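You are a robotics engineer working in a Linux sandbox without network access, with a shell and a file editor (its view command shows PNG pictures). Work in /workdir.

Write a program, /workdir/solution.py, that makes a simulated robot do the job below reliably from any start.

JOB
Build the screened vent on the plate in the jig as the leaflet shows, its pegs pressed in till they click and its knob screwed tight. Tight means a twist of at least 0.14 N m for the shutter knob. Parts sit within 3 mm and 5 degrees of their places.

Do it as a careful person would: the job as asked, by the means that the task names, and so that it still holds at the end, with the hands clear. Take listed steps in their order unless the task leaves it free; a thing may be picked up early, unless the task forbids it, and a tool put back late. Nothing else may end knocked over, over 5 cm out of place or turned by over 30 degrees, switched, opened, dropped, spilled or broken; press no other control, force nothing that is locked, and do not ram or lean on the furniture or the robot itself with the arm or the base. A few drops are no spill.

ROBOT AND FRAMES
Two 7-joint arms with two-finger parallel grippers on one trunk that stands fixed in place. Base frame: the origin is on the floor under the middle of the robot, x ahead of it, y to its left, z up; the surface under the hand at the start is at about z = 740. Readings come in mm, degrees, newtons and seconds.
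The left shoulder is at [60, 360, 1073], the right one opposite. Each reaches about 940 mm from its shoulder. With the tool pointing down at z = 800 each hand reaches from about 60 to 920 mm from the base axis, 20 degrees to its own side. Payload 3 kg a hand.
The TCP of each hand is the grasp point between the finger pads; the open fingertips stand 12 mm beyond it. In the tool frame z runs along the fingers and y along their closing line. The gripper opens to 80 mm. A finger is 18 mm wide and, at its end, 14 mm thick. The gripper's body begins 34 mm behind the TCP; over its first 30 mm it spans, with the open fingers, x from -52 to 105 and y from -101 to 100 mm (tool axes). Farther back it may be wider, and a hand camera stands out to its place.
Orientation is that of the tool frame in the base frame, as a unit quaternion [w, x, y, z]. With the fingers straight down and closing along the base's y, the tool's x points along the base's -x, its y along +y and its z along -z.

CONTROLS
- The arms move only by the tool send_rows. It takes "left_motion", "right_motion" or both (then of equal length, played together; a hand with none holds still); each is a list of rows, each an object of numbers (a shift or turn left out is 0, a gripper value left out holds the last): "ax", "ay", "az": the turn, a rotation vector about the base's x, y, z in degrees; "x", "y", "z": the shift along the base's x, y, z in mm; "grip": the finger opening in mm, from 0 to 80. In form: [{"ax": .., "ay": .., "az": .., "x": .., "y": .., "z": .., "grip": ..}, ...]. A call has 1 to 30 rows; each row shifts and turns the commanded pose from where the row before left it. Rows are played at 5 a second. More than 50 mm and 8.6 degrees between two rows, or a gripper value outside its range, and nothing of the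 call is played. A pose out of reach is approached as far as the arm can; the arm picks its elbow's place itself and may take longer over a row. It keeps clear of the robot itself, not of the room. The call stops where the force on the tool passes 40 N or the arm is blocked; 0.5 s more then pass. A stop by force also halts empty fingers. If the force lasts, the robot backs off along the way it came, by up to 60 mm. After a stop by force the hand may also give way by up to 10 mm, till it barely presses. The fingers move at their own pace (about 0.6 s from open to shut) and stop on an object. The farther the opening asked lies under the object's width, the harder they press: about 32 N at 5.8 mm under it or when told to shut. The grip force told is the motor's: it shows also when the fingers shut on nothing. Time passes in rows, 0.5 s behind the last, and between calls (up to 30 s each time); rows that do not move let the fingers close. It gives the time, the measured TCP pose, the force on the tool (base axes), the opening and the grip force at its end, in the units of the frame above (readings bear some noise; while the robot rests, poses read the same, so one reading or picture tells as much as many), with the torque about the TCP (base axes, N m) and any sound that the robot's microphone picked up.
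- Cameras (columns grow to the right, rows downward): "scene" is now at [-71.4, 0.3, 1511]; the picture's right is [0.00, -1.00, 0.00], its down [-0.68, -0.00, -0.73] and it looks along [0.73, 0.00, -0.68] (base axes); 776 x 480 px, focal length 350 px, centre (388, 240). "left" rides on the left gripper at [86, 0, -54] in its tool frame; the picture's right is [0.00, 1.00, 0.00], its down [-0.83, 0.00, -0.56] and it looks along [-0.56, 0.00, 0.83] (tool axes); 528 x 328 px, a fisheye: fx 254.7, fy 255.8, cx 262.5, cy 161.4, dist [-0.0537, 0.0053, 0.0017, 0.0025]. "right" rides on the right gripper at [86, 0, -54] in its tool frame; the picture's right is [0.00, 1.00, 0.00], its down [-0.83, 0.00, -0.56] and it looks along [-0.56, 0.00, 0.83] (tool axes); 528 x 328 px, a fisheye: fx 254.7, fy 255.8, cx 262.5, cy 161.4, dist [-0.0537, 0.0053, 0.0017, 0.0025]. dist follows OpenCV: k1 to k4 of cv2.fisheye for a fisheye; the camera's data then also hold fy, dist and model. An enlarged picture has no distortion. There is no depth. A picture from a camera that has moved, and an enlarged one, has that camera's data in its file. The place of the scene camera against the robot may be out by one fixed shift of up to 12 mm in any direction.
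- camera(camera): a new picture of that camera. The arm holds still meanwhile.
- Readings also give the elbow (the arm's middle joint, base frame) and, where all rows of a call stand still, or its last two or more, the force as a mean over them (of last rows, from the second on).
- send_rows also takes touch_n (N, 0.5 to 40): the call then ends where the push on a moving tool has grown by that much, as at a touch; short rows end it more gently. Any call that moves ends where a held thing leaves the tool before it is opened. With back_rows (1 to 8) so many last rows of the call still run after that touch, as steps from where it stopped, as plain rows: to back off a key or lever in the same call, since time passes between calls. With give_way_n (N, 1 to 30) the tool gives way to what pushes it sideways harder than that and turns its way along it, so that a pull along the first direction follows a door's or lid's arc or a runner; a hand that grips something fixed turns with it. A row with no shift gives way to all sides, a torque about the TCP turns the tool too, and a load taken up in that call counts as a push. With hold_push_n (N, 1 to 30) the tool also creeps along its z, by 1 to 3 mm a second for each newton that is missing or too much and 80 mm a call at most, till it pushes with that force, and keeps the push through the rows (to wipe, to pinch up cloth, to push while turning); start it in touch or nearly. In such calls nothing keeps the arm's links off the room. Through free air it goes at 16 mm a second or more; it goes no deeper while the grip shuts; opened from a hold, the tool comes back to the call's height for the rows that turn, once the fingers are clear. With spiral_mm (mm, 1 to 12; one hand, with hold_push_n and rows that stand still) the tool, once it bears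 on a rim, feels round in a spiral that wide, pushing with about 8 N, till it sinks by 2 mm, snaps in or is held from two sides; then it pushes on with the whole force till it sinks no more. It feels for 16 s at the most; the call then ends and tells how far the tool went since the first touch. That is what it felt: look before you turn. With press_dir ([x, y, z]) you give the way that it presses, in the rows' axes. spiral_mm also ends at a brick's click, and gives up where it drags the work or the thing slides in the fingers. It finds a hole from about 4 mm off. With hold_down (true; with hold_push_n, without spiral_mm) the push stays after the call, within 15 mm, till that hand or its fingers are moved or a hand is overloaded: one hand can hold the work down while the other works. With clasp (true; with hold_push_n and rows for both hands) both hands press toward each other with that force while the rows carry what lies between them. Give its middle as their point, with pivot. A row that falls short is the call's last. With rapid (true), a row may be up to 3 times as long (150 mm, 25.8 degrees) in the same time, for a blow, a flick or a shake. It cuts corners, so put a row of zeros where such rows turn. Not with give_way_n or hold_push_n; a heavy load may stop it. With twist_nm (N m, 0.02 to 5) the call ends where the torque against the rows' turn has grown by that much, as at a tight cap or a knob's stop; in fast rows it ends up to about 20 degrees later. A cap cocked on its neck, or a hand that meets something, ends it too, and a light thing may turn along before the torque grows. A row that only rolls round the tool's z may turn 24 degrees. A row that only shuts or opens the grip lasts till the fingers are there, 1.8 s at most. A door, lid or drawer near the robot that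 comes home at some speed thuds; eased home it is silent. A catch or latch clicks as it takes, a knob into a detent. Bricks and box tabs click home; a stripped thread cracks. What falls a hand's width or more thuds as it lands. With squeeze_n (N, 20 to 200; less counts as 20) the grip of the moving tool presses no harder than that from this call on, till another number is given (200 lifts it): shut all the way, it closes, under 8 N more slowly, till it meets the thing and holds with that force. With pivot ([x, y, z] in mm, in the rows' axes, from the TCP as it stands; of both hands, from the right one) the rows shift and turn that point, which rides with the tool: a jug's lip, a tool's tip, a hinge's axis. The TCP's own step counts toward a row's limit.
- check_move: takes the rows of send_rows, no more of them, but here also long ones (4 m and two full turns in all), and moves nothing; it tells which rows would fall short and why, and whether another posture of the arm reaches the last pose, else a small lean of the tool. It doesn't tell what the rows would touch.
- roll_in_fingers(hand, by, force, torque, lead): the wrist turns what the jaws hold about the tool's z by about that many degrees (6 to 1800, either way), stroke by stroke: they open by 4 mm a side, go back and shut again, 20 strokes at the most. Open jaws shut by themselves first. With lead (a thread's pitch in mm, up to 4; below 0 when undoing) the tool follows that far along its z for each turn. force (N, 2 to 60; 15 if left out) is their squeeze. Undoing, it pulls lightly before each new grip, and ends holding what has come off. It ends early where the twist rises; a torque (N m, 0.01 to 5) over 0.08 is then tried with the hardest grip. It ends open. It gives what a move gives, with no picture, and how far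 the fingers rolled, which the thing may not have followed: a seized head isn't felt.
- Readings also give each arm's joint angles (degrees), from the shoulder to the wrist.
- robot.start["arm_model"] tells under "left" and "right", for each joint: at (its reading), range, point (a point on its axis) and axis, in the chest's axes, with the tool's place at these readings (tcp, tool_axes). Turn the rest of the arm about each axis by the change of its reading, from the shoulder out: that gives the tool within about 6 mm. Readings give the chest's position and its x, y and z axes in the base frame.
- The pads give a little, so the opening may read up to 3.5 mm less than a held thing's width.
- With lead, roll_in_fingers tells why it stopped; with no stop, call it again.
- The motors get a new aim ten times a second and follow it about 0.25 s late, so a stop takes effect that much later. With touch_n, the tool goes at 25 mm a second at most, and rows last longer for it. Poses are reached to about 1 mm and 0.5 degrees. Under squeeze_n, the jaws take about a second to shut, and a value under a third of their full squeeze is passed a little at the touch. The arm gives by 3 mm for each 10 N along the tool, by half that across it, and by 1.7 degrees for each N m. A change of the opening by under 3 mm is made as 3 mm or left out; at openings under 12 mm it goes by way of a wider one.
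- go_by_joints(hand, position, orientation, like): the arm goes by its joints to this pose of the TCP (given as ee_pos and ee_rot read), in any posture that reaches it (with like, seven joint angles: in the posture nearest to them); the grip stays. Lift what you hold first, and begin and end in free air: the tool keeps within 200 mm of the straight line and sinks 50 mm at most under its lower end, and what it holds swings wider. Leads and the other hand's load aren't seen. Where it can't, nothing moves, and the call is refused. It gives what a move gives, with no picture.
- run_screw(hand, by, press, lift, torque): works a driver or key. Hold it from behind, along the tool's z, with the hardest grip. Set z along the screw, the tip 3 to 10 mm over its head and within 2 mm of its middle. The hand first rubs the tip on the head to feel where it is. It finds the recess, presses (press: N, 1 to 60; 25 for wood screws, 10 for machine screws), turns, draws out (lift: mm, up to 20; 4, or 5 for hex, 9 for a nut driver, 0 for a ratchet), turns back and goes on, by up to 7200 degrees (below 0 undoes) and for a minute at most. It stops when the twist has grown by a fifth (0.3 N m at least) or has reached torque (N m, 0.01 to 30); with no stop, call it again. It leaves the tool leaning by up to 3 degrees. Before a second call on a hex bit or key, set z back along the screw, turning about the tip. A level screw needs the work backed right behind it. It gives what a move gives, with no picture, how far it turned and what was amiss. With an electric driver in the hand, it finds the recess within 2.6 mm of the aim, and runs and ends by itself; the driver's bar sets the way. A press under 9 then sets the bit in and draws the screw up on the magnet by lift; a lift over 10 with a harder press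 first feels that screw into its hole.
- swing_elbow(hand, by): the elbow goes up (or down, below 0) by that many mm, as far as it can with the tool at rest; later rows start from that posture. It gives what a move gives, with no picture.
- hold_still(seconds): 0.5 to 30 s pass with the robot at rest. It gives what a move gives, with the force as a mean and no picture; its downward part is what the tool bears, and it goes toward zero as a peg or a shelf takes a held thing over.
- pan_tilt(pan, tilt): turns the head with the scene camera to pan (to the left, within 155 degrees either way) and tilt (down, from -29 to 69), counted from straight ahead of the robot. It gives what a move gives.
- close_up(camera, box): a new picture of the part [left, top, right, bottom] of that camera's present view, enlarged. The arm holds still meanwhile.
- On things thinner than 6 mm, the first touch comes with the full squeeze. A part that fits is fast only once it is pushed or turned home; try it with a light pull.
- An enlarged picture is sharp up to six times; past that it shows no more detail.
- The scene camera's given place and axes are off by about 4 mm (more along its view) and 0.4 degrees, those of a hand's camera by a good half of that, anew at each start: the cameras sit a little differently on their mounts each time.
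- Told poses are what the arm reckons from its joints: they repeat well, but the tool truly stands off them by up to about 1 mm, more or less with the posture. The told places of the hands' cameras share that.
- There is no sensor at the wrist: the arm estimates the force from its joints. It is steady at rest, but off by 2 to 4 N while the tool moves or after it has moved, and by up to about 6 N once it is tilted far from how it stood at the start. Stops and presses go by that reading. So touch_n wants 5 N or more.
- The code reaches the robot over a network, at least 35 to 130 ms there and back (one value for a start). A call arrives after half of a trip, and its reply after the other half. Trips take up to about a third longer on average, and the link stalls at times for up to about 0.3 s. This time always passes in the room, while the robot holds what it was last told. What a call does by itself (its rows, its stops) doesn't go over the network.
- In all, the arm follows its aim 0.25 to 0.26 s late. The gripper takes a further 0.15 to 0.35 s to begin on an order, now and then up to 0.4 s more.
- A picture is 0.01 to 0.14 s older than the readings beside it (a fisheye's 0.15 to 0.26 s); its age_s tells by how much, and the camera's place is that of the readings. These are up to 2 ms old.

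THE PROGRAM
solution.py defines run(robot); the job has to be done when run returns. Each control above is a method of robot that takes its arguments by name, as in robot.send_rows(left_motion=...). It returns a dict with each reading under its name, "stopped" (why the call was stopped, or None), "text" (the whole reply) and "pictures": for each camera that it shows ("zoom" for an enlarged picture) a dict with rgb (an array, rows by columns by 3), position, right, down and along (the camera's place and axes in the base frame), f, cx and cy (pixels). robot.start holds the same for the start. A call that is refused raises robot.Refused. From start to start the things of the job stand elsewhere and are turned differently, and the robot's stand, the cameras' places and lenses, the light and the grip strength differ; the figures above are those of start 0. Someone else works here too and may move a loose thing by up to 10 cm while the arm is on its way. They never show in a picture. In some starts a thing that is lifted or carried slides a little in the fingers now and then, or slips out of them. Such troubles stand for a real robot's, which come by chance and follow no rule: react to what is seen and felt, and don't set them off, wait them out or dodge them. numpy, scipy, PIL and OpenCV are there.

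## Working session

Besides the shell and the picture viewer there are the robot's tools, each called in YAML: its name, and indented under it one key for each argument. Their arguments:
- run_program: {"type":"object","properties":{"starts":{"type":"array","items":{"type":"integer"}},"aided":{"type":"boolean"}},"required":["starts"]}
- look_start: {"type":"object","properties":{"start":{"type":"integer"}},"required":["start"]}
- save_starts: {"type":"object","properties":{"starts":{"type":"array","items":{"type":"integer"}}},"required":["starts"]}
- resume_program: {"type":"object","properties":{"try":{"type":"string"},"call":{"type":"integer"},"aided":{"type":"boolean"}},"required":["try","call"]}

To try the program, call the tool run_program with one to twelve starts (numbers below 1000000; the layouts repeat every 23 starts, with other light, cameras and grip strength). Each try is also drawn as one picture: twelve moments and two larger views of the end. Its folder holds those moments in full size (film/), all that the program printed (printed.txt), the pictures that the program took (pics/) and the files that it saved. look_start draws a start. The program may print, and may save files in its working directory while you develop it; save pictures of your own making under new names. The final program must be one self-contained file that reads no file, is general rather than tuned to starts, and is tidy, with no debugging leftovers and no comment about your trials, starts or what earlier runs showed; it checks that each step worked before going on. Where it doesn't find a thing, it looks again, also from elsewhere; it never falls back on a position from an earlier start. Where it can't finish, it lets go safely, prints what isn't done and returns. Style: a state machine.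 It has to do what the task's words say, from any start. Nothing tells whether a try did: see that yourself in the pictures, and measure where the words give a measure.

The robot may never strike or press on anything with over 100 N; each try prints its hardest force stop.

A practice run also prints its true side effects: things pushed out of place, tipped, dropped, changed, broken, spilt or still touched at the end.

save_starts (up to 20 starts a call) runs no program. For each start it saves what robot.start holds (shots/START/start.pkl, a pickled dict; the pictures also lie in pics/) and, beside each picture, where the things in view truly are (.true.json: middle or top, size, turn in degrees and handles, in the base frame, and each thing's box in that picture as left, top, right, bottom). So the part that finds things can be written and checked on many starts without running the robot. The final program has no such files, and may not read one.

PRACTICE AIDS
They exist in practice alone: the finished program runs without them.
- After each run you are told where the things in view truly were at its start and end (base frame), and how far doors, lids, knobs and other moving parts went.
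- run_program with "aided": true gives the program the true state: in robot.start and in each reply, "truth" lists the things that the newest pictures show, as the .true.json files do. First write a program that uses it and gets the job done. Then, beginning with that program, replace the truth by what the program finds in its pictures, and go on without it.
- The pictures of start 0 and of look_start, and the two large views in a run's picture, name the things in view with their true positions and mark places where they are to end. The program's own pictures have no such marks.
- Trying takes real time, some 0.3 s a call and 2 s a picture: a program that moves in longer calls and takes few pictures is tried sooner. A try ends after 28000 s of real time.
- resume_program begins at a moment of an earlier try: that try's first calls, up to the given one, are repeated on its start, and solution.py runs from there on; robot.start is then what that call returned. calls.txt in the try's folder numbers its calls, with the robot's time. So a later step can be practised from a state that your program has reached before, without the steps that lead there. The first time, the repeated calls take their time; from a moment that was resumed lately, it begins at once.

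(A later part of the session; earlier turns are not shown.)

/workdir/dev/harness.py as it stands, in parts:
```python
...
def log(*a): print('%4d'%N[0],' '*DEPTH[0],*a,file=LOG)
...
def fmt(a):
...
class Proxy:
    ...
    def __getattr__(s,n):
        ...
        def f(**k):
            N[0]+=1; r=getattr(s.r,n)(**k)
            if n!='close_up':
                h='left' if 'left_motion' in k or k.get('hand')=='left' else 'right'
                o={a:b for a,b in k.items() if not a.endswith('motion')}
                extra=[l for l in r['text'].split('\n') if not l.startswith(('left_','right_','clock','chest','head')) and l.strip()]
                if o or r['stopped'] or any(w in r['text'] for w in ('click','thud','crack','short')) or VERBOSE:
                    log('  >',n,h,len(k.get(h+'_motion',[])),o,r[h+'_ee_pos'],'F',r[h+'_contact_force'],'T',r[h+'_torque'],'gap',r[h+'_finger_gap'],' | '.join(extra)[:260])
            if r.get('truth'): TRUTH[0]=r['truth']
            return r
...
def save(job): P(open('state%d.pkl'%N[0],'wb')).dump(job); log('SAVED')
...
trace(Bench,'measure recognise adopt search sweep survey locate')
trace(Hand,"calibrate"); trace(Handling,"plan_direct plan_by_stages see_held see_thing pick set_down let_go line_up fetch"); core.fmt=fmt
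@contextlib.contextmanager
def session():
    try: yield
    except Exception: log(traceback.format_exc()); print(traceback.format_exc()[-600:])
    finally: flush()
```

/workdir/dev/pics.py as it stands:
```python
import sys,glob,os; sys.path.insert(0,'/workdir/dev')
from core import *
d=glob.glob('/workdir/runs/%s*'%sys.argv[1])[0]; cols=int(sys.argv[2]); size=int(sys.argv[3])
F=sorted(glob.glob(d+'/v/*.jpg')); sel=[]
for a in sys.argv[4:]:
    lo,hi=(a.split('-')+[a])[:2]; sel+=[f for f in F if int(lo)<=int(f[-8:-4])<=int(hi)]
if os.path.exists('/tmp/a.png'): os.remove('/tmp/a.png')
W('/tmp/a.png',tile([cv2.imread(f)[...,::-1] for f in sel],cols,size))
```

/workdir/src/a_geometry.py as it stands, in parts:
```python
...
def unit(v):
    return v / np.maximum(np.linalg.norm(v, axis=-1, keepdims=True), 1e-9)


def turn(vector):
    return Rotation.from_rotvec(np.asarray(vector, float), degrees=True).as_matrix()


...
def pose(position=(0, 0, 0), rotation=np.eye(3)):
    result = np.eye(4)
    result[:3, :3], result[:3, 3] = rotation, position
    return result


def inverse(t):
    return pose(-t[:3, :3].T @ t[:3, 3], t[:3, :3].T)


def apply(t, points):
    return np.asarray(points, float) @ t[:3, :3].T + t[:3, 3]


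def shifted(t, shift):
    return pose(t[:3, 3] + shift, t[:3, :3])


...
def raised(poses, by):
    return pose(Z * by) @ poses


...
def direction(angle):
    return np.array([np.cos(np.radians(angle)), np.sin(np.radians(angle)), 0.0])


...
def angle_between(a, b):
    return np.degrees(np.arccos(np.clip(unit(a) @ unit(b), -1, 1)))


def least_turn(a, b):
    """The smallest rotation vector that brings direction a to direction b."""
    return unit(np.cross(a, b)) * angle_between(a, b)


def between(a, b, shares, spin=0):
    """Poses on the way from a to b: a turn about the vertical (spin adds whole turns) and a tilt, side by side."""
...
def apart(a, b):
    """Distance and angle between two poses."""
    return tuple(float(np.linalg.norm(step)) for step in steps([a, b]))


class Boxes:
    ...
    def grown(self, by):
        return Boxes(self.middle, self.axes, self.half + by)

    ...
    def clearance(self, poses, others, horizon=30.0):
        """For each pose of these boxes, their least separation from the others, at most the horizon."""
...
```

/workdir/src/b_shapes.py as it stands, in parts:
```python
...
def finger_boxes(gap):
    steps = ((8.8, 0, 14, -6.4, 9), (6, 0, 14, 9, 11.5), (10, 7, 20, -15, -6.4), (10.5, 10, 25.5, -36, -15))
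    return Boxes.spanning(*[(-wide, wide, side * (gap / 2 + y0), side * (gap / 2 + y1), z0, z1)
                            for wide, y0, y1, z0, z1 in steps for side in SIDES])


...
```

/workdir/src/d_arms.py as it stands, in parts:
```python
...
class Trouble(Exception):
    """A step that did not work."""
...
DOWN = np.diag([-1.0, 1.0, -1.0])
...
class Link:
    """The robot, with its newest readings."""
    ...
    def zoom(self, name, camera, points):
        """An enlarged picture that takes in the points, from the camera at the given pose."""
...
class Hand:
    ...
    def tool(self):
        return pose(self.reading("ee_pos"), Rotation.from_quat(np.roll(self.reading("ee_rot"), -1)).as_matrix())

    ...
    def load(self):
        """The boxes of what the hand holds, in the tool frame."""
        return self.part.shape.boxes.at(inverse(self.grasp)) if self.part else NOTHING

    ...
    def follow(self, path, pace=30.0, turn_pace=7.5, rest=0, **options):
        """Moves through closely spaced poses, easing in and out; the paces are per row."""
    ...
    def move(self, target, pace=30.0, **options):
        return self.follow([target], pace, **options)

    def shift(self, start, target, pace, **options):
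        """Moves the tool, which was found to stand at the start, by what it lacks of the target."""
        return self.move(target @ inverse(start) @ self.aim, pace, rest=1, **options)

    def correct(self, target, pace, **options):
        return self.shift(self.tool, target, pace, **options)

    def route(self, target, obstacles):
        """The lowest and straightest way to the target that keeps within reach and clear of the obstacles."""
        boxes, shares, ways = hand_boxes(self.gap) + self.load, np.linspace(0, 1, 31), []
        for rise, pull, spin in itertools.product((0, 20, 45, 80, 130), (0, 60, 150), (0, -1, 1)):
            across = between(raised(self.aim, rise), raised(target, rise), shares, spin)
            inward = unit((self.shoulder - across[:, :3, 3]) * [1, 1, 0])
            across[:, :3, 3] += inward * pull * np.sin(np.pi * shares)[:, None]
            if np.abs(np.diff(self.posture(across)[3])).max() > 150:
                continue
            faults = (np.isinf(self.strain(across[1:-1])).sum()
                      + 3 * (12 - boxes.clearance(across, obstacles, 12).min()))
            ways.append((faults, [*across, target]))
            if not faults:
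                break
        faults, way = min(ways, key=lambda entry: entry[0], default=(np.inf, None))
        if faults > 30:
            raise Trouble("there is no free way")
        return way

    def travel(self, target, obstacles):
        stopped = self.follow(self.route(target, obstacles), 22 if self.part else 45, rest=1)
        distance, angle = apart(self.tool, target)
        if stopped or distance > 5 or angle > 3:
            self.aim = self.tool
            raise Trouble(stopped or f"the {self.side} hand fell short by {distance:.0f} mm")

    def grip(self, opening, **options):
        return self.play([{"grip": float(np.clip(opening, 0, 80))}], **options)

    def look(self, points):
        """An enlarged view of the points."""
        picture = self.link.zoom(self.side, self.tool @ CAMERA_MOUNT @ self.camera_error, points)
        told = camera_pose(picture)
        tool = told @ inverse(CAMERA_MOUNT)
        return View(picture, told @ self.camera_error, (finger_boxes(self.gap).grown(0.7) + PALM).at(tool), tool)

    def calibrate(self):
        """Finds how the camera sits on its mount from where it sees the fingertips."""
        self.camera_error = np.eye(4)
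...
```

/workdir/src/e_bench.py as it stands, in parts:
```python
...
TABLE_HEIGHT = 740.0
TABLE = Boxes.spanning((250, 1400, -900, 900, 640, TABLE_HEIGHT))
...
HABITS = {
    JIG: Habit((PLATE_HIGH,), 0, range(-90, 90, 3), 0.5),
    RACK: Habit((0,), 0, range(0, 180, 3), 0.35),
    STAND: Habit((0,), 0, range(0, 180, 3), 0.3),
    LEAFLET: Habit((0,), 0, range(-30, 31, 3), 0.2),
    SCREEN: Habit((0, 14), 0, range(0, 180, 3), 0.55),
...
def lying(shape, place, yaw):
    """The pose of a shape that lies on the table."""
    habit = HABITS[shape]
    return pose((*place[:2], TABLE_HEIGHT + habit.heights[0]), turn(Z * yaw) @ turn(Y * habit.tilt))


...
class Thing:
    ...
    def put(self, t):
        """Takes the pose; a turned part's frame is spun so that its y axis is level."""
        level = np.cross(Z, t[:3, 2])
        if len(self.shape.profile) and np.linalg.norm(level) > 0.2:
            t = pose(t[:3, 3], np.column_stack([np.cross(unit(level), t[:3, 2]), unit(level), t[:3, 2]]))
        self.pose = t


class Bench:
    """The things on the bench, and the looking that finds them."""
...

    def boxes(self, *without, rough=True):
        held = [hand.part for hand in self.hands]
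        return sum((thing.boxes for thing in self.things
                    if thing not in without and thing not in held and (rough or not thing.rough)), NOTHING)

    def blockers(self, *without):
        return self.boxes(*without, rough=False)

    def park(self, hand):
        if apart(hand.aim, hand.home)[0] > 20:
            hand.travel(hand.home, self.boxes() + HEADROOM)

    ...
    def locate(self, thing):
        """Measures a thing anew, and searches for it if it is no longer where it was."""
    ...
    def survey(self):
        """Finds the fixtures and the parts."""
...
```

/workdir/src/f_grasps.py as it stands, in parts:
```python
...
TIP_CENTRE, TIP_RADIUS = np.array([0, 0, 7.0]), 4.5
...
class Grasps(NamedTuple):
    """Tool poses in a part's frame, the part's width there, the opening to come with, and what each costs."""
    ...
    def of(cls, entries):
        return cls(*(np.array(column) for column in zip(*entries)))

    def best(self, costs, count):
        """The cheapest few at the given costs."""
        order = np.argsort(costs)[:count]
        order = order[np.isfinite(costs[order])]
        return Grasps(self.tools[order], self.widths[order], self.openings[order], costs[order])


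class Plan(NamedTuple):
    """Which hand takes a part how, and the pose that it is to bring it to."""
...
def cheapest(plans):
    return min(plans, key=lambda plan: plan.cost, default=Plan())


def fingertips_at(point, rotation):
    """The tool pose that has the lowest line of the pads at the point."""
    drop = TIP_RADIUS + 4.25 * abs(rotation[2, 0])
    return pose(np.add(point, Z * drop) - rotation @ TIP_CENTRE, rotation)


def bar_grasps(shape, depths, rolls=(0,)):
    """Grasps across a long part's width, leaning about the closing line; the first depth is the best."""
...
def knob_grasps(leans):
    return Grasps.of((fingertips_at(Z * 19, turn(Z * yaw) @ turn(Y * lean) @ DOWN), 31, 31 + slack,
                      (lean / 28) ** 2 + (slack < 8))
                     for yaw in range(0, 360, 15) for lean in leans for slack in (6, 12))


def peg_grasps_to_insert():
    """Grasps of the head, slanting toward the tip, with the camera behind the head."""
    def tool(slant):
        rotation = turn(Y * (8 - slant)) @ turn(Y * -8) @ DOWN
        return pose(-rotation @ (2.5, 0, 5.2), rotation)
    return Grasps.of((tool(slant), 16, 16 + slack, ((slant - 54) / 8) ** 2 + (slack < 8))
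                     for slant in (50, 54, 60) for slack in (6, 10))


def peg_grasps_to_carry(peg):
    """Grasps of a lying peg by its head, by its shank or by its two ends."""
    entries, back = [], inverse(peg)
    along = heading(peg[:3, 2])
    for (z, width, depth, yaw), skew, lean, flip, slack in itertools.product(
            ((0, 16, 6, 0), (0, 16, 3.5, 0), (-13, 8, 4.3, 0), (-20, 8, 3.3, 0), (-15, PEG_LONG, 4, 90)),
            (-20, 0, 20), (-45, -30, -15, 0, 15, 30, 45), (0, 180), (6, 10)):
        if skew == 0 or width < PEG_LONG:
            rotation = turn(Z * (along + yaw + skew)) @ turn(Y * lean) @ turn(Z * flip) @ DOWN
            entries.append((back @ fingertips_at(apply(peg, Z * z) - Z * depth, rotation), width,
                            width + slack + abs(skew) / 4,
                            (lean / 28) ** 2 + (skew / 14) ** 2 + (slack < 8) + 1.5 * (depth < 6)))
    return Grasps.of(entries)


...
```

```bash
cd /workdir && cat runs/014_start0/log.txt | cut -c1-260; python3 dev/pics.py 014 4 400 80-119
```

```text
  73  fetch screen<809.0 187.1 753.5 y-0.2 z[-0.0, -0.0, 1.0]> [[<809.8 -31.8 766.8 y-270.0 z[0.0, 0.0, 1.0]>, 0], [<809.8 -31.8 766.8 y-90.0 z[0.0, 0.0, 1.0]>, 0]]
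  73   locate screen<809.0 187.1 753.5 y-0.2 z[-0.0, -0.0, 1.0]>
  73    measure screen<809.0 187.1 753.5 y-0.2 z[-0.0, -0.0, 1.0]>
  76      = recognise Fit 0.82 n300 <808.8 188.0 754.6 y-0.1 z[-0.0, 0.0, 1.0]> 
  78     =  True 
  78    = plan_direct Plan 5.2 left g<-44.0 0.0 14.5 y0.0 z[0.5, 0.0, -0.87]> op51 goal<809.8 -31.8 766.8 y-90.0 z[0.0, 0.0, 1.0]> 
  78   pick screen<808.8 187.9 754.4 y-0.2 z[-0.0, -0.0, 1.0]> Plan 5.2 left g<-44.0 0.0 14.5 y0.0 z[0.5, 0.0, -0.87]> op51 goal<809.8 -31.8 766.8 y-90.0 z[0.0, 0.0, 1.0]>
  80     = see_thing Fit 0.69 n265 <811.0 187.5 753.9 y-0.3 z[0.0, 0.0, 1.0]> 
  82      > send_rows left 6 {'touch_n': 12} [767.0, 188.1, 781.0] F [-1.1, 0.4, -0.3] T [-0.08, -0.23, -0.15] gap 51.0 left joints allow a turn about the tool's z of: [280.0, -150.0]
  83      > send_rows left 9 {'touch_n': 9} [767.2, 187.2, 768.3] F [-1.2, 1.5, -0.4] T [-0.28, -0.2, -0.17] gap 51.0 left joints allow a turn about the tool's z of: [280.0, -150.0]
  84     = see_thing Fit 0.64 n265 <810.6 187.1 754.2 y-0.1 z[0.01, -0.0, 1.0]> 
  85      > send_rows left 4 {'touch_n': 9} [767.2, 187.1, 769.3] F [-1.0, 1.5, -0.3] T [-0.23, -0.22, -0.15] gap 51.0 left joints allow a turn about the tool's z of: [280.0, -150.0]
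  86     = see_thing Fit 0.65 n265 <810.3 187.2 754.2 y-0.1 z[0.01, -0.0, 1.0]> 
  89     = see_held Fit 0.49 n250 <810.8 188.1 778.7 y0.4 z[0.01, -0.0, 1.0]> 
  89    =  True 
  89   =  Plan 5.2 left g<-44.0 0.0 14.5 y0.0 z[0.5, 0.0, -0.87]> op51 goal<809.8 -31.8 766.8 y-90.0 z[0.0, 0.0, 1.0]> 
  90  line_up left jig<809.8 -31.8 768.0 y0.0 z[0.0, 0.0, 1.0]> <0.0 0.0 8.8 y-90.0 z[0.0, 0.0, 1.0]> 1.00 2
  91    = see_held Fit 0.59 n251 <809.1 -29.9 791.5 y-90.2 z[0.0, -0.0, 1.0]> 
  91    = see_thing Fit 0.66 n321 <809.3 -31.3 768.8 y-0.2 z[0.0, 0.0, 1.0]> 
  91      lack [  0.25  -1.32 -13.95] [-0.2  -0.03 -0.08]
  92     > send_rows left 7 {'touch_n': 10} [810.7, 12.3, 792.0] F [-0.1, -1.5, 0.1] T [0.06, -0.14, 0.0] gap 44.8 left joints allow a turn about the tool's z of: [120.0, -210.0]
  93    = see_held Fit 0.60 n250 <810.3 -32.1 777.8 y-90.1 z[0.0, 0.01, 1.0]> 
  93    = see_thing Fit 0.45 n183 <809.3 -31.3 769.0 y-0.3 z[0.0, 0.0, 1.0]> 
  93      lack [-0.94  0.81 -0.06] [ 0.29 -0.   -0.24]
  94     > send_rows left 4 {'touch_n': 10} [810.0, 12.9, 792.6] F [-1.4, -0.5, -1.2] T [-0.02, -0.28, 0.05] gap 44.8 left joints allow a turn about the tool's z of: [120.0, -210.0]
  94   =  False 
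  94  line_up left jig<809.8 -31.8 768.0 y0.0 z[0.0, 0.0, 1.0]> <0.0 0.0 2.3 y-90.0 z[0.0, 0.0, 1.0]> 0.40 8
  95    = see_held Fit 0.59 n250 <809.6 -31.4 778.0 y-90.2 z[0.0, 0.0, 1.0]> 
  95    = see_thing Fit 0.47 n222 <810.1 -31.4 768.5 y0.3 z[-0.0, 0.0, 1.0]> 
  95      lack [ 0.55  0.08 -7.18] [-0.04 -0.19  0.49]
  96     > send_rows left 5 {'touch_n': 10} [809.8, 12.9, 785.5] F [0.0, -0.3, -0.6] T [-0.01, -0.05, -0.02] gap 44.8 left joints allow a turn about the tool's z of: [120.0, -210.0]
  97    = see_held Fit 0.52 n251 <809.8 -32.2 771.3 y-90.2 z[-0.0, 0.01, 1.0]> 
  97    = see_thing Fit 0.29 n172 <809.6 -31.2 769.4 y-0.2 z[-0.0, 0.01, 1.0]> 
  97      lack [-0.19  0.95  0.42] [ 0.21  0.09 -0.05]
  98     > send_rows left 4 {'touch_n': 10} [809.8, 13.0, 785.5] F [-0.1, -0.3, -0.6] T [-0.01, -0.05, -0.01] gap 44.8 left joints allow a turn about the tool's z of: [120.0, -210.0]
  99    = see_held Fit 0.54 n251 <809.7 -31.8 771.2 y-90.1 z[-0.0, 0.01, 1.0]> 
  99    = see_thing Fit 0.31 n169 <809.4 -30.5 769.4 y-0.3 z[-0.0, 0.0, 1.0]> 
  99      lack [-0.29  1.3   0.57] [ 0.13 -0.04 -0.17]
 100     > send_rows left 4 {'touch_n': 10} [810.0, 14.1, 786.4] F [-0.3, -1.0, -1.2] T [0.03, -0.14, -0.02] gap 44.8 left joints allow a turn about the tool's z of: [120.0, -210.0]
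 101    = see_held Fit 0.53 n251 <809.6 -29.7 771.8 y-90.0 z[-0.0, 0.0, 1.0]> 
 101    = see_thing Fit 0.31 n169 <809.1 -31.2 769.1 y-0.3 z[-0.0, 0.0, 1.0]> 
 101      lack [-0.47 -1.47 -0.37] [ 0.    0.08 -0.25]
 102     > send_rows left 4 {'touch_n': 10} [810.0, 13.1, 786.1] F [-0.2, -1.0, -1.2] T [0.06, -0.12, 0.0] gap 44.8 left joints allow a turn about the tool's z of: [120.0, -210.0]
 103    = see_held Fit 0.53 n251 <809.6 -30.8 771.7 y-90.0 z[-0.0, 0.0, 1.0]> 
 103    = see_thing Fit 0.30 n170 <809.2 -31.3 769.2 y-0.3 z[-0.0, 0.01, 1.0]> 
 103      lack [-0.48 -0.51 -0.17] [-0.01  0.21 -0.3 ]
 104     > send_rows left 4 {'touch_n': 10} [809.8, 12.9, 785.4] F [0.4, 0.0, -1.6] T [-0.06, -0.13, -0.01] gap 44.8 left joints allow a turn about the tool's z of: [120.0, -210.0]
 105    = see_held Fit 0.53 n251 <809.2 -30.6 770.4 y-90.4 z[-0.0, -0.01, 1.0]> 
 105    = see_thing Fit 0.32 n175 <809.1 -31.2 769.3 y-0.3 z[-0.0, 0.01, 1.0]> 
 105      lack [-0.15 -0.58  1.26] [-0.98  0.26  0.06]
 106     > send_rows left 4 {'touch_n': 10} [809.7, 12.6, 786.1] F [-0.9, 0.2, -1.5] T [-0.09, -0.24, -0.03] gap 44.8 left joints allow a turn about the tool's z of: [120.0, -210.0]
 107    = see_held Fit 0.52 n251 <809.0 -30.8 771.8 y-90.7 z[0.01, 0.01, 1.0]> 
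 107    = see_thing Fit 0.28 n163 <809.1 -31.2 769.0 y-0.3 z[-0.0, 0.0, 1.0]> 
 107      lack [ 0.17 -0.39 -0.43] [ 0.18 -0.42  0.34]
 108     > send_rows left 4 {'touch_n': 10} [809.7, 12.6, 786.1] F [-0.8, 0.2, -1.5] T [-0.07, -0.23, -0.02] gap 44.8 left joints allow a turn about the tool's z of: [120.0, -210.0]
 109    = see_held Fit 0.52 n251 <809.0 -30.7 771.9 y-90.7 z[0.01, 0.01, 1.0]> 
 109    = see_thing Fit 0.28 n163 <809.2 -31.1 769.1 y-0.3 z[0.0, 0.0, 1.0]> 
 109      lack [ 0.2  -0.44 -0.53] [ 0.22 -0.45  0.44]
 110     > send_rows left 4 {'touch_n': 10} [809.6, 12.3, 785.7] F [-0.9, 0.6, -2.3] T [-0.25, -0.22, -0.04] gap 44.8 left joints allow a turn about the tool's z of: [120.0, -210.0]
 110   =  False 
 111    > send_rows left 12 {'touch_n': 6} [810.0, 12.0, 783.3] F [-0.3, -0.2, 3.5] T [-0.16, -0.12, -0.02] gap 44.8 left joints allow a turn about the tool's z of: [120.0, -210.0]
 111  None
 112   = see_held Fit 0.52 n250 <809.8 -30.2 769.0 y-90.0 z[-0.0, 0.01, 1.0]> 
 112  let_go left 51.00
 114  measure screen<810.3 -30.1 769.2 y-90.0 z[-0.0, 0.01, 1.0]>
 117    = recognise Fit 0.77 n188 <808.7 -29.9 762.0 y-89.6 z[0.04, -0.03, 1.0]> 
 119   =  True 
 119  <-0.4 2.2 -10.4 y-89.7 z[0.0, -0.11, 0.99]>
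 119  SAVED
```

View /tmp/a.png

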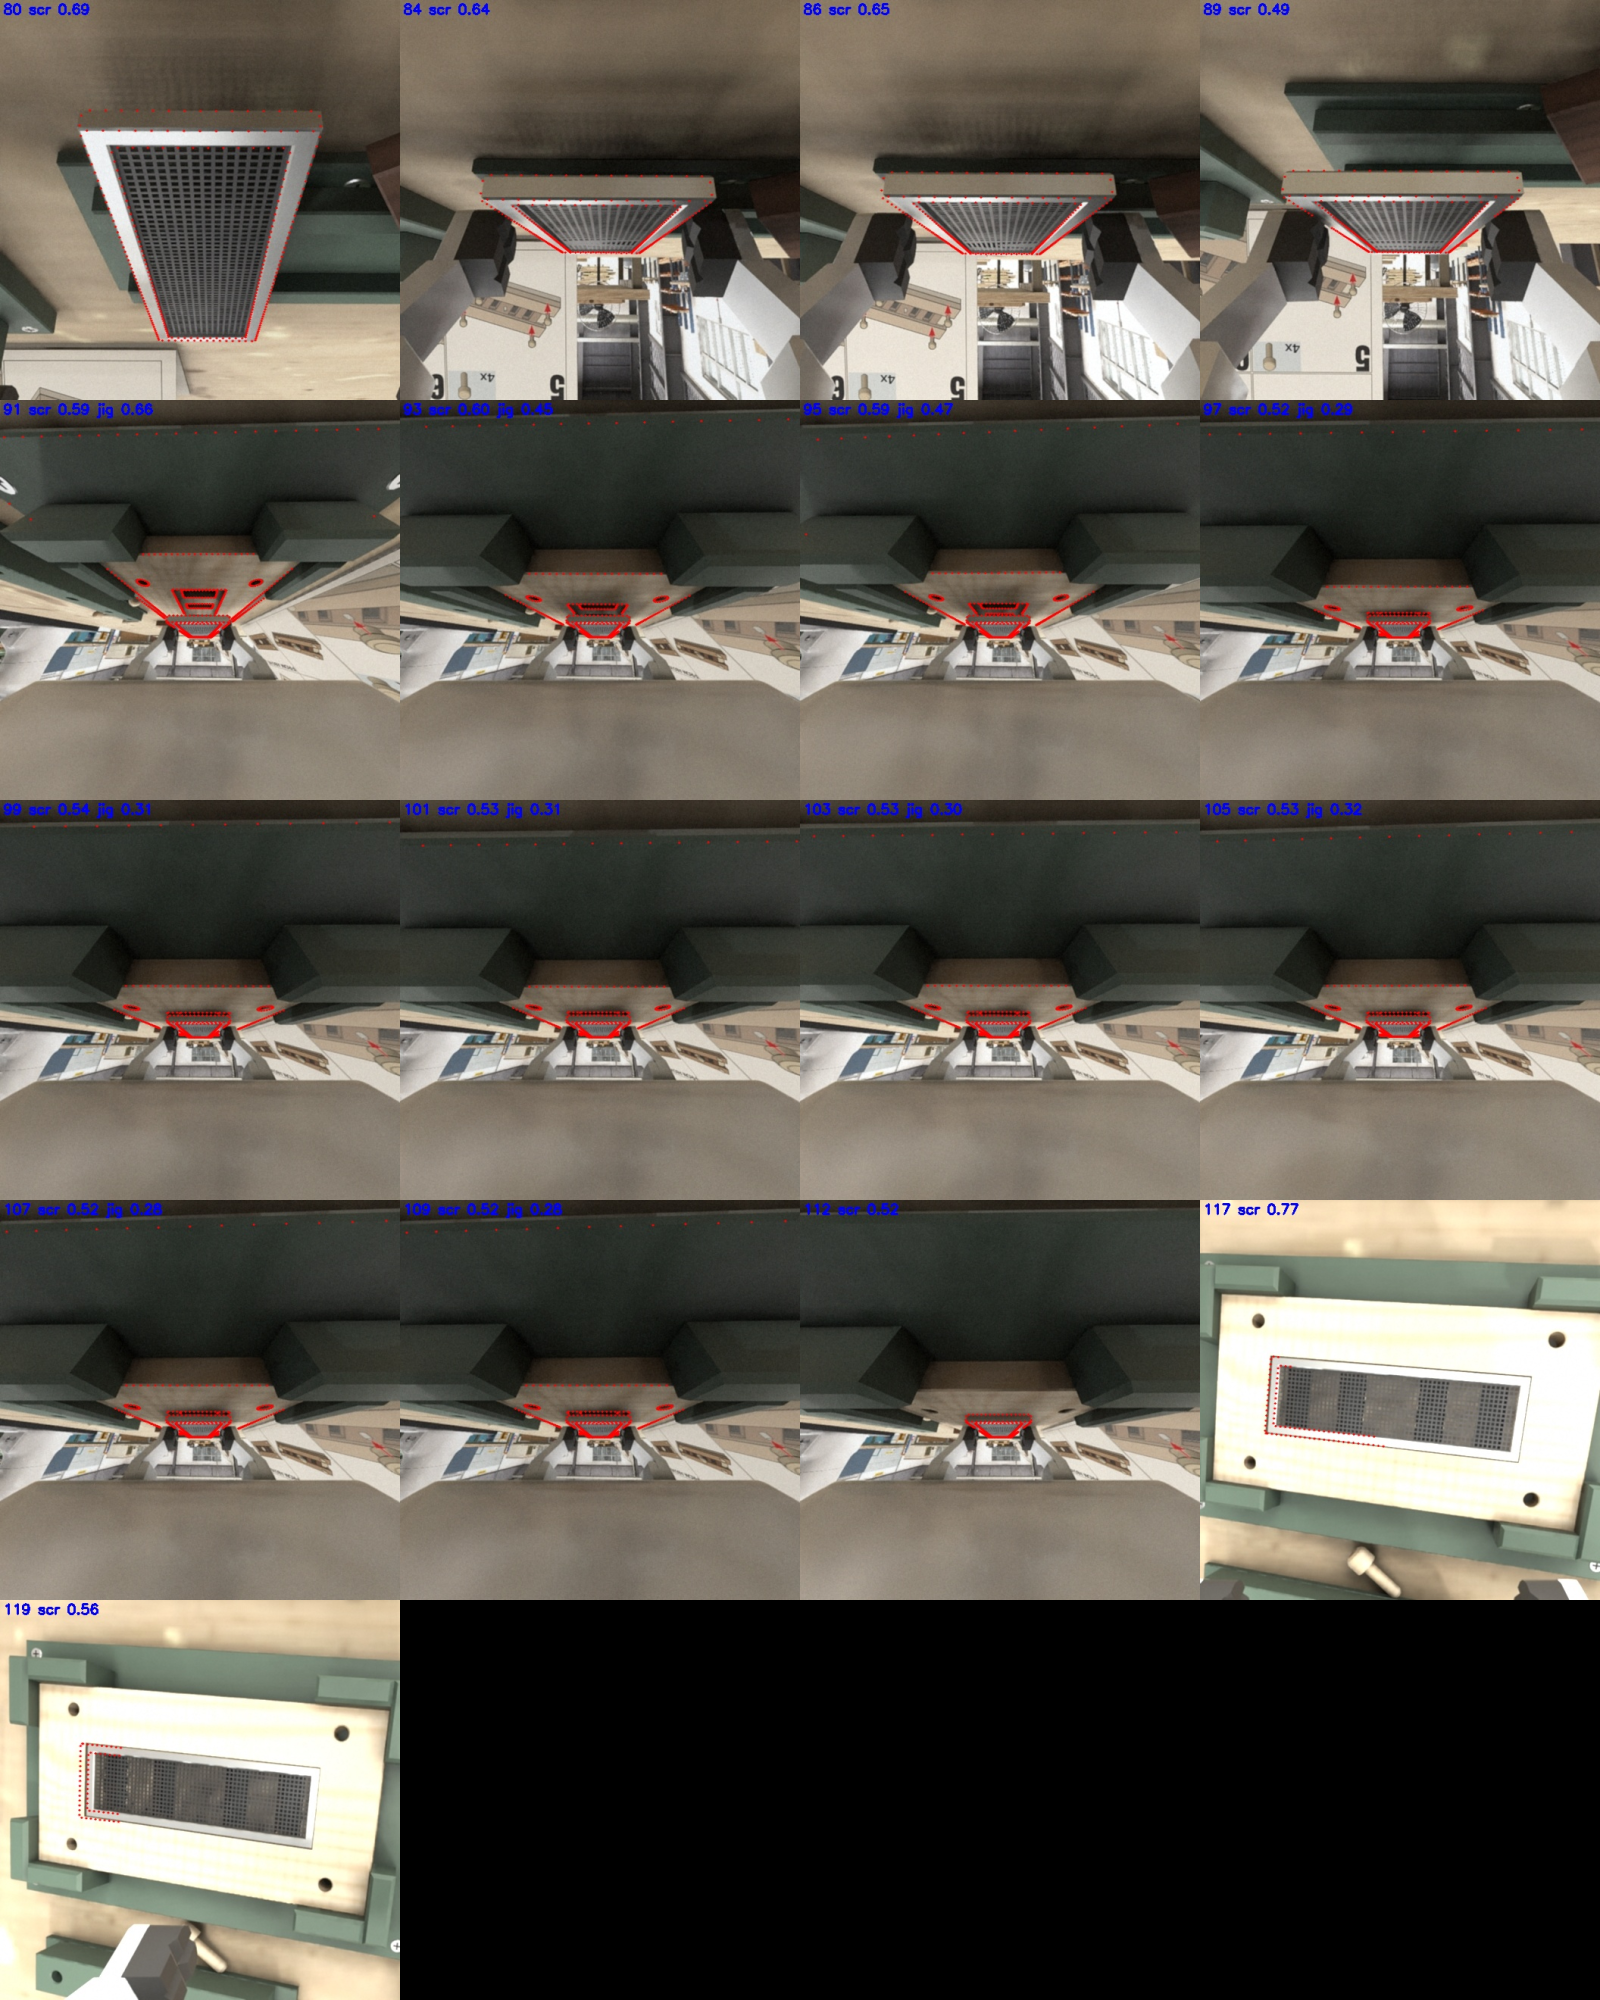

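```bash
cd /workdir && python3 - <<'E'
import re
def sub(f,a,b,n=1):
    s=open(f).read(); assert s.count(a)>=1,(f,a); open(f,'w').write(s.replace(a,b) if n==0 else s.replace(a,b,n))
sub('dev/harness.py',"('left_','right_','clock','chest','head')","('left_','right_','clock','chest','head','left joints','right joints')")
sub('src/e_bench.py','''    def boxes(self, *without, rough=True):
        held = [hand.part for hand in self.hands]
        return sum((thing.boxes for thing in self.things
                    if thing not in without and thing not in held and (rough or not thing.rough)), NOTHING)

    def blockers(self, *without):
        return self.boxes(*without, rough=False)
''','''    def standing(self, without):
        return [thing for thing in self.things if thing not in (*without, *(hand.part for hand in self.hands))]

    def boxes(self, *without):
        return sum((thing.boxes for thing in self.standing(without)), NOTHING)

    def blockers(self, *without):
        """The boxes that are known to block the sight."""
        return sum((thing.shape.screens.at(thing.pose) if len(thing.shape.screens) else thing.boxes
                    for thing in self.standing(without) if not thing.rough), NOTHING)
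''')
sub('src/d_arms.py','''    def look(self, points):
        """An enlarged view of the points."""
        picture = self.link.zoom(self.side, self.tool @ CAMERA_MOUNT @ self.camera_error, points)
''','''    def look(self, points):
        """An enlarged view of the points, as far as they lie within 38 degrees of their middle."""
        camera = self.tool @ CAMERA_MOUNT @ self.camera_error
        rays = unit(np.reshape(points, (-1, 3)) - camera[:3, 3])
        middle = unit(rays.mean(0))
        rays = [turn(least_turn(middle, ray) * min(1, 38 / (angle_between(middle, ray) + 1e-6))) @ middle
                for ray in rays]
        picture = self.link.zoom(self.side, camera, camera[:3, 3] + rays)
''')
E
cat > src/g_handling.py <<'E'

# ---------------------------------------------------------------- taking and putting down

HOVER = 45.0
STAGING_COST = 4.0
STAGES = [np.array([x, y, TABLE_HEIGHT]) for x in (480, 420, 540) for y in range(-330, 331, 55)]


def grasps_to_carry(part):
    if part.shape is PEG:
        return peg_grasps_to_carry(part.pose)
    if part.shape is KNOB:
        return knob_grasps((-45, -30, -15, 0, 15, 30, 45))
    depths = {SCREEN: (4.2,), SHUTTER: (9.5, 7), GUIDE: (14, 9, 5)}[part.shape]
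    return bar_grasps(part.shape, depths, (0,) if part.shape is SCREEN else (0, -8, 8, -14, 14))


class Handling:
    """Plans and makes the moves that bring a part from one place to another."""

    def __init__(self, bench):
        self.bench = bench

    def rate(self, hand, grasps, part, t):
        return rate(hand, grasps, t, self.bench.boxes(part) + TABLE, part.shape.boxes)

    def endings(self, part, grasps, goals):
        """For each hand, each grasp's least cost at the goals (pairs of pose and cost), and which goal that is."""
        table = {hand: np.array([self.rate(hand, grasps, part, t) + cost for t, cost in goals])
                 for hand in self.bench.hands}
        return {hand: (grasps.costs + costs.min(0), costs.argmin(0)) for hand, costs in table.items()}

    def plan_direct(self, part, grasps, goals, endings):
        plans = []
        for hand, (costs, which) in endings.items():
            costs = costs + self.rate(hand, grasps, part, part.pose)
            i = costs.argmin()
            plans.append(Plan(costs[i], hand, grasps.tools[i], grasps.widths[i], grasps.openings[i],
                              goals[which[i]][0]))
        return cheapest(plans)

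    def free_stages(self, part):
        """Poses on the table, near the robot, where the part would lie well clear of everything."""
        yaws = range(0, 360, 30) if part.shape is not KNOB else (0,)
        others, places = self.bench.boxes(part), []
        for place in sorted(STAGES, key=lambda place: abs(place[1] - part.middle[1] / 2) + 3 * abs(place[0] - 480)):
            poses = np.array([lying(part.shape, place, yaw) for yaw in yaws])
            poses = poses[part.shape.boxes.clearance(poses, others, 50) >= 50]
            places += [poses] if len(poses) else []
        return places

    def plan_by_stages(self, part, grasps, endings):
        """The best move to a free place from which the part can be taken on to its goal."""
        carry = grasps_to_carry(part)
        firsts = {hand: carry.best(carry.costs + self.rate(hand, carry, part, part.pose), 40)
                  for hand in self.bench.hands}
        lasts = {hand: grasps.best(costs, 25) for hand, (costs, _) in endings.items()}
        plans = []
        for rank, poses in enumerate(self.free_stages(part)[:14]):
            for t in poses:
                onward = min(np.min(last.costs + self.rate(hand, last, part, t), initial=np.inf)
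                             for hand, last in lasts.items())
                for hand, first in firsts.items():
                    if np.isfinite(onward) and len(first.costs):
                        costs = first.costs + self.rate(hand, first, part, t)
                        i = costs.argmin()
                        cost = costs[i] + onward + 0.1 * rank + apart(part.pose, t)[1] / 400
                        plans.append(Plan(cost, hand, first.tools[i], first.widths[i], first.openings[i], t))
            if rank >= 2 and np.isfinite(cheapest(plans).cost):
                break
        return cheapest(plans)

    def see_thing(self, view, thing, expected, hand=None):
        """Fits a standing thing in one view, close to where it is expected."""
        small = len(thing.shape.profile) > 0
        freedom = (3, 3, 0.3, 0.2, 0.2, 4) if small else (3, 3, 2, 0.15, 0.15, 2)
        held = hand.load.at(view.tool).grown(1) if hand else NOTHING
        return fit(thing.shape, expected, [view], self.bench.blockers(thing) + held, freedom)

    def see_held(self, hand, margin=8):
        """Measures how the part sits in the fingers; gives the view."""
        view = hand.look(hand.load.at(hand.tool).grown(margin).corners())
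        shape, expected = hand.part.shape, view.tool @ inverse(hand.grasp)
        freedom = (3, 1, 3, 1, 4, 1) if shape not in (PEG, KNOB) else (1.5, 0.5, 1.5, 0.1, 0.1, 0.1)
        seen = fit(shape, expected, [view], NOTHING, freedom, 2.5, view.tool[:3, :3])
        log('   held', fmt(seen), 'moved', fmt(inverse(expected) @ seen.pose))
        if seen.score > 0.7 * HABITS[shape].least_score:
            hand.grasp = inverse(seen.pose) @ view.tool
        return view

    def pick(self, part, plan):
        """Takes a part and lifts it a little; false if it no longer lay as planned."""
        hand = plan.hand
        if hand.gap < 70:
            hand.grip(80)
        self.bench.travel(hand, raised(part.pose @ plan.grasp, HOVER))
        around = part.boxes.grown(8).corners()
        view = hand.look(around)
        seen = self.see_thing(view, part, part.pose)
        if seen.score < 0.7 * HABITS[part.shape].least_score or apart(seen.pose, part.pose)[0] > 5:
            return False
        hand.grip(plan.opening)
        target = seen.pose @ plan.grasp
        hand.shift(view.tool, raised(target, 12), 12, touch_n=12)
        if hand.correct(target, 2.5, touch_n=9):
            raise Trouble(f"the fingers met something beside the {part.shape.name}")
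        for _ in range(3 * (part.shape not in (PEG, KNOB))):
            view = hand.look(around)
            seen = self.see_thing(view, part, seen.pose)
            target = seen.pose @ plan.grasp
            lack = target[:3, 3] - view.tool[:3, 3]
            if abs(lack[2]) < 0.5 and np.linalg.norm(lack) < 1.2:
                break
            hand.shift(view.tool, shifted(view.tool, 0.8 * lack), 2, touch_n=9)
        hand.grip(0)
        if not -4 < hand.gap - plan.width < 2.5:
            raise Trouble(f"the fingers missed the {part.shape.name}")
        hand.part, hand.grasp = part, plan.grasp
        stopped = hand.move(raised(hand.aim, 25), 6)
        if stopped:
            raise Trouble(stopped)
        self.see_held(hand)
        return True

    def let_go(self, hand, opening):
        part = hand.part
        part.put(hand.tool @ inverse(hand.grasp))
        hand.part = None
        hand.grip(opening)
        hand.move(raised(hand.aim, HOVER), 12)

    def set_down(self, plan):
        """Lays the held part on the table at the plan's goal."""
        hand, part = plan.hand, plan.hand.part
        target = plan.goal @ hand.grasp
        self.bench.travel(hand, raised(target, HOVER))
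        hand.correct(raised(target, 8), 12)
        hand.correct(target, 1.5, touch_n=6)
        self.let_go(hand, plan.opening + 4)
        part.pose = plan.goal

    def stage(self, part, plan):
        if self.pick(part, plan):
            self.set_down(plan)

    def fetch(self, part, grasps, goals):
        """Takes a part so that it can go to one of the goals, laying it down and taking it anew if that is better."""
        endings = self.endings(part, grasps, goals)
        for attempt in range(6):
            self.bench.locate(part)
            direct = self.plan_direct(part, grasps, goals, endings)
            floor = min(costs.min() for costs, _ in endings.values())
            staged = Plan()
            if direct.cost > floor + STAGING_COST * (1 + attempt):
                staged = self.plan_by_stages(part, grasps, endings)
            if staged.cost + STAGING_COST < direct.cost:
                self.stage(part, staged)
            elif np.isinf(direct.cost):
                raise Trouble(f"the {part.shape.name} cannot be taken where it lies")
            elif self.pick(part, direct):
                return direct
        raise Trouble(f"the {part.shape.name} could not be taken")

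    def line_up(self, hand, base, goal, tolerance, tries):
        """Brings the held part to a pose given in the frame of a standing thing, seeing both in one picture."""
        for attempt in range(tries):
            view = self.see_held(hand, 25)
            target = self.see_thing(view, base, base.pose, hand).pose @ goal @ hand.grasp
            corners = hand.load.corners().reshape(-1, 3)
            lack = apply(target, corners) - apply(view.tool, corners)
            log('   lack', lack.mean(0).round(2), np.abs(lack).max(0).round(2))
            if np.abs(lack / (1, 1, 2)).max() < tolerance:
                return
            stopped = hand.shift(view.tool, between(view.tool, target, 1 if attempt == 0 else 0.8)[0], 4, touch_n=10)
            if stopped:
                raise Trouble(stopped)

    def point_at(self, point, without=()):
        """Holds the shut fingers of the better placed hand over a point; gives the hand and its pose at the point."""
        poses, obstacles = pointing_poses(), self.bench.boxes(*without) + TABLE
        costs = np.array([poses.costs + rate(hand, poses, pose(point), obstacles, NOTHING)
                          for hand in self.bench.hands])
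        which, i = np.unravel_index(costs.argmin(), costs.shape)
        if np.isinf(costs[which, i]):
            raise Trouble("the fingers cannot get there")
        return self.bench.hands[which], pose(point) @ poses.tools[i]
E
cat >> src/f_grasps.py <<'E'


def pointing_poses():
    """Poses of the shut fingers with their lowest point at the origin."""
    rotations = [(turn(Z * yaw) @ turn(Y * lean) @ DOWN, lean)
                 for yaw in range(0, 360, 15) for lean in (-30, -20, -12, 0, 12, 20, 30, 40)]
    return Grasps.of((shifted(fingertips_at(np.zeros(3), rotation), rotation[:, 0] * [4.25, 4.25, 0] * np.sign(lean)),
                      0, 0, (lean / 20) ** 2) for rotation, lean in rotations)
E
cd /tmp/w && python3 - <<'E'
import sys; sys.path.insert(0,'/workdir/dev')
from core import *
g=pointing_poses()
for T in g.tools[:8]:
    c=[apply(T,TIP_CENTRE+s*4.25*X)-4.5*Z for s in (-1,1)]
    print(np.round(T[:3,2],2),np.round(c,2).tolist())
g=peg_grasps_to_insert()
for T in g.tools[::2]: print('z',T[:3,2].round(2),'cam',(T@CAMERA_MOUNT)[:3,3].round(1),'tcp',T[:3,3].round(1), 'lying: z',(lying(PEG,(0,0),0)@T)[:3,2].round(2),(lying(PEG,(0,0),0)@T@CAMERA_MOUNT)[:3,3].round(0), finger_boxes(22).at(lying(PEG,(0,0),0)@T).corners()[...,2].min().round(1), CAMERA_BODY.at(lying(PEG,(0,0),0)@T).corners()[...,2].min().round(1))
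E
```

```text
[ 0.5   0.   -0.87] [[7.36, 0.0, 4.25], [0.0, 0.0, 0.0]]
[ 0.34  0.   -0.94] [[7.99, 0.0, 2.91], [-0.0, 0.0, 0.0]]
[ 0.21  0.   -0.98] [[8.31, 0.0, 1.77], [0.0, 0.0, 0.0]]
[ 0.  0. -1.] [[4.25, 0.0, 0.0], [-4.25, 0.0, 0.0]]
[-0.21  0.   -0.98] [[0.0, 0.0, 0.0], [-8.31, 0.0, 1.77]]
[-0.34  0.   -0.94] [[0.0, 0.0, 0.0], [-7.99, 0.0, 2.91]]
[-0.5   0.   -0.87] [[-0.0, 0.0, 0.0], [-7.36, 0.0, 4.25]]
[-0.64  0.   -0.77] [[-0.0, 0.0, 0.0], [-6.51, 0.0, 5.46]]
z [ 0.77  0.   -0.64] cam [-99.5   0.  -25. ] tcp [-2.4  0.   5.3] lying: z [-0.53  0.   -0.85] [-39.   0. 843.] 738.2 819.4
z [ 0.81  0.   -0.59] cam [-97.5   0.  -31.8] tcp [-2.7  0.   5.1] lying: z [-0.47  0.   -0.88] [-45.   0. 840.] 738.4 820.8
z [ 0.87  0.   -0.5 ] cam [-93.7   0.  -41.9] tcp [-3.3  0.   4.8] lying: z [-0.37  0.   -0.93] [-54.   0. 835.] 739.0 822.4
```

```bash
cd /workdir && python3 - <<'E'
def sub(f,a,b,n=1):
    s=open(f).read(); assert s.count(a)>=1,(f,a); open(f,'w').write(s.replace(a,b) if n==0 else s.replace(a,b,n))
s=open('src/f_grasps.py').read()
i=s.index('def peg_grasps_to_insert'); k=s.index('def peg_grasps_to_carry')
s=s[:i]+'''def peg_grasps_to_insert():
    """Grasps of the head that slant toward the tip, with the camera behind the head."""
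    back = inverse(lying(PEG, (0, 0), 0))
    return Grasps.of((back @ fingertips_at((-1, 0, TABLE_HEIGHT + 1.5), turn(Y * lean) @ turn(Z * 180) @ DOWN),
                      16, 16 + slack, ((lean - 28) / 8) ** 2 + (slack < 8))
                     for lean in (22, 28, 32) for slack in (6, 10))


'''+s[k:]
open('src/f_grasps.py','w').write(s)
sub('src/d_arms.py','''    def route(self''','''    def rub(self, radius, sink):
        """Circles the tool about its aim, wider and narrower again, while the aim sinks."""
        shares = np.linspace(0, 1, 97)[1:]
        widths = radius * np.minimum(1, 4 * np.minimum(shares, 1 - shares))
        return self.follow([shifted(self.aim, width * direction(1440 * share) - Z * sink * share)
                            for share, width in zip(shares, widths)], 1.6)

    def route(self''')
sub('dev/harness.py','see_held see_thing pick','see_thing point_at pick')
E
cat > src/h_job.py <<'E'

# ---------------------------------------------------------------- the job

POCKET_DEEP, GUIDE_X = 5.5, 39.5
HOLES = [np.array([a * HOLE_X, b * HOLE_Y, GUIDE_THICK]) for a in (1, -1) for b in SIDES]


def seats(shape, x, z, yaws, tips):
    """Poses over the plate from which a long part may be let go, tipped about a lower edge if reach asks for it."""
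    half = shape.boxes.half[0, 1]
    return [(pose((x, 0, z + half * np.sin(np.radians(abs(tip)))), turn(Y * tip) @ turn(Z * yaw)), abs(tip) * cost)
            for yaw in yaws for tip, cost in tips]


class Job:
    def __init__(self, robot):
        self.bench = Bench(Link(robot))
        self.handling = Handling(self.bench)

    @property
    def jig(self):
        return self.bench.all(JIG)[0]

    def prepare(self):
        for hand in self.bench.hands:
            self.bench.park(hand)
            hand.calibrate()
        self.bench.survey()

    def bring(self, part, grasps, goals):
        """Fetches a part and holds it over one of the goals, which are given in the jig's frame."""
        plan = self.handling.fetch(part, grasps, [(self.jig.pose @ t, cost) for t, cost in goals])
        self.bench.travel(plan.hand, raised(plan.goal @ plan.hand.grasp, 25))
        return plan, inverse(self.jig.pose) @ plan.goal

    def report(self, part):
        self.bench.locate(part)
        log('REL', fmt(inverse(self.jig.pose) @ part.pose))

    def screen(self):
        part = self.bench.all(SCREEN)[0]
        plan, goal = self.bring(part, bar_grasps(SCREEN, (3.2,)), seats(SCREEN, 0, -1.2, (90, -90), [(0, 0)]))
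        hand = plan.hand
        self.handling.line_up(hand, self.jig, raised(goal, 6), 0.8, 3)
        hand.move(raised(hand.aim, -7), 1.0, touch_n=6)
        hand.rub(2.2, 2.5)
        self.handling.see_held(hand)
        self.handling.let_go(hand, plan.opening)
        self.report(part)

    def shutter(self):
        part = self.bench.all(SHUTTER)[0]
        plan, goal = self.bring(part, bar_grasps(SHUTTER, (8, 6), (0,)), seats(SHUTTER, 0, 0, (90, -90), [(0, 0)]))
        hand = plan.hand
        self.handling.line_up(hand, self.jig, raised(goal, 4), 0.7, 4)
        hand.move(raised(hand.aim, -6), 1.0, touch_n=6)
        self.handling.let_go(hand, plan.opening)
        self.report(part)

    def guide(self, side):
        part = next(guide for guide in self.bench.all(GUIDE) if not guide.built_in)
        goals = seats(GUIDE, side * (GUIDE_X - 0.4), 0, (-90 * side,), [(0, 0), (-4, 0.5), (-8, 0.6)])
        plan, goal = self.bring(part, bar_grasps(GUIDE, (5.5,)), goals)
        hand = plan.hand
        self.handling.line_up(hand, self.jig, raised(goal, 13), 0.8, 4)
        hand.move(raised(hand.aim, -15), 1.5, touch_n=8)
        self.handling.see_held(hand)
        hand.move(shifted(hand.aim, 2 * side * self.jig.pose[:3, 0]), 1.0, touch_n=6)
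        self.handling.let_go(hand, plan.opening)
        self.report(part)
        part.built_in = True

    def peg(self, hole):
        part = min((peg for peg in self.bench.all(PEG) if not peg.built_in), key=lambda peg: peg.middle[0])
        goals = [(pose(hole + Z * (PEG_TIP - 15), turn(Z * yaw)), 0) for yaw in range(0, 360, 10)]
        plan = self.handling.fetch(part, peg_grasps_to_insert(), [(self.jig.pose @ t, cost) for t, cost in goals])
        hand = plan.hand
        guide = min(self.bench.all(GUIDE), key=lambda guide: np.linalg.norm(guide.middle - plan.goal[:3, 3]))
        self.bench.travel(hand, shifted(plan.goal @ hand.grasp, 25 * Z - 22 * plan.goal[:3, 0]))
        view = self.handling.see_held(hand, 25)
        seen = self.handling.see_thing(view, guide, guide.pose, hand).pose
        mouth = min((apply(seen, (a * HOLE_Y, GUIDE_HOLE, GUIDE_THICK)) for a in SIDES),
                    key=lambda point: np.linalg.norm(point - plan.goal[:3, 3]))
        log('mouth', mouth)
        target = pose(mouth + Z * (PEG_TIP + 4), plan.goal[:3, :3]) @ hand.grasp
        hand.shift(view.tool, target, 8, touch_n=8)
        hand.correct(target, 2, touch_n=8)
        self.handling.see_held(hand, 25)
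        hand.move(raised(hand.aim, -19), 2, touch_n=6)
        self.handling.see_held(hand, 25)
        self.handling.let_go(hand, plan.opening)
        part.built_in = True
        return part, mouth

    def press(self, part, mouth):
        hand, tool = self.handling.point_at(mouth + Z * (PEG_HEAD + 0.5), [part])
        self.bench.travel(hand, raised(tool, 32))
        hand.grip(0)
        hand.correct(raised(tool, 22), 5)
        hand.move(raised(hand.aim, -36), 2, touch_n=32)
        log('pressed', fmt(hand.tool), fmt(tool))
        hand.move(raised(hand.aim, HOVER), 12)
        part.pose = pose(mouth + Z * PEG_HEAD / 2)
E
cat > solution.py <<'E'
import sys; sys.path.insert(0,'/workdir/dev')
from harness import *
def run(robot):
  with session():
    j=load('014_start0',119,Proxy(robot)); s=j.bench.all(SCREEN)[0]; s.pose=j.jig.pose@pose((0,0,-5.5),turn(Z*90)); j.report(s); j.shutter(); save(j); j.guide(1); save(j); j.guide(-1); save(j)
E
```

```text
(no output)
```

resume_program:
  try: "014_start0"
  call: 46
  aided: true

```text
start 0: the program ran to its end; ended at 74 s after 1 calls; force stops 0; side effects: none; picture: runs/015_start0/film.png
truly, at the start (base frame, mm): insect screen middle [810.0, 188.0, 756.0], turned 0.0 degrees; slotted shutter middle [726.0, 310.0, 759.0], turned 122.0 degrees; rebated guide middle [778.0, -210.0, 749.0], turned -4.0 degrees; rebated guide middle [844.0, -379.0, 749.0], turned 128.0 degrees; headed peg middle [572.0, -110.0, 747.0], turned -136.0 degrees; headed peg middle [591.0, -180.0, 747.0], turned -86.0 degrees; headed peg middle [593.0, 170.0, 747.0], turned -179.0 degrees; headed peg middle [700.0, -29.0, 747.0], turned -73.0 degrees; shutter knob middle [657.0, -303.0, 758.0], turned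 -9.0 degrees; vent plate middle [810.0, -30.0, 760.0], turned -90.0 degrees
truly, at the end (base frame, mm): insect screen middle [810.0, 188.0, 756.0], turned 0.0 degrees; slotted shutter middle [726.0, 310.0, 759.0], turned 122.0 degrees; rebated guide middle [778.0, -210.0, 749.0], turned -4.0 degrees; rebated guide middle [844.0, -379.0, 749.0], turned 128.0 degrees; headed peg middle [572.0, -110.0, 747.0], turned -136.0 degrees; headed peg middle [591.0, -180.0, 747.0], turned -86.0 degrees; headed peg middle [593.0, 170.0, 747.0], turned -179.0 degrees; headed peg middle [700.0, -29.0, 747.0], turned -73.0 degrees; shutter knob middle [657.0, -303.0, 758.0], turned -9.0 degrees; vent plate middle [810.0, -30.0, 760.0], turned -90.0 degrees
  try: r=f(*a,**k)
           ~^^^^^^^^
  File "/workdir/src/e_bench.py", line 152, in measure
    first = self.look_down(thing.middle, half)
  File "/workdir/src/e_bench.py", line 139, in look_down
    self.travel(hand, target)
    ~~~~~~~~~~~^^^^^^^^^^^^^^
  File "/workdir/src/e_bench.py", line 121, in travel
    hand.travel(target, self.boxes() + HEADROOM)
    ~~~~~~~~~~~^^^^^^^^^^^^^^^^^^^^^^^^^^^^^^^^^
  File "/workdir/src/d_arms.py", line 179, in travel
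    raise Trouble(stopped or f"the {self.side} hand fell short by {distance:.0f} mm")
core.Trouble: the right hand fell short by 217 mm
```

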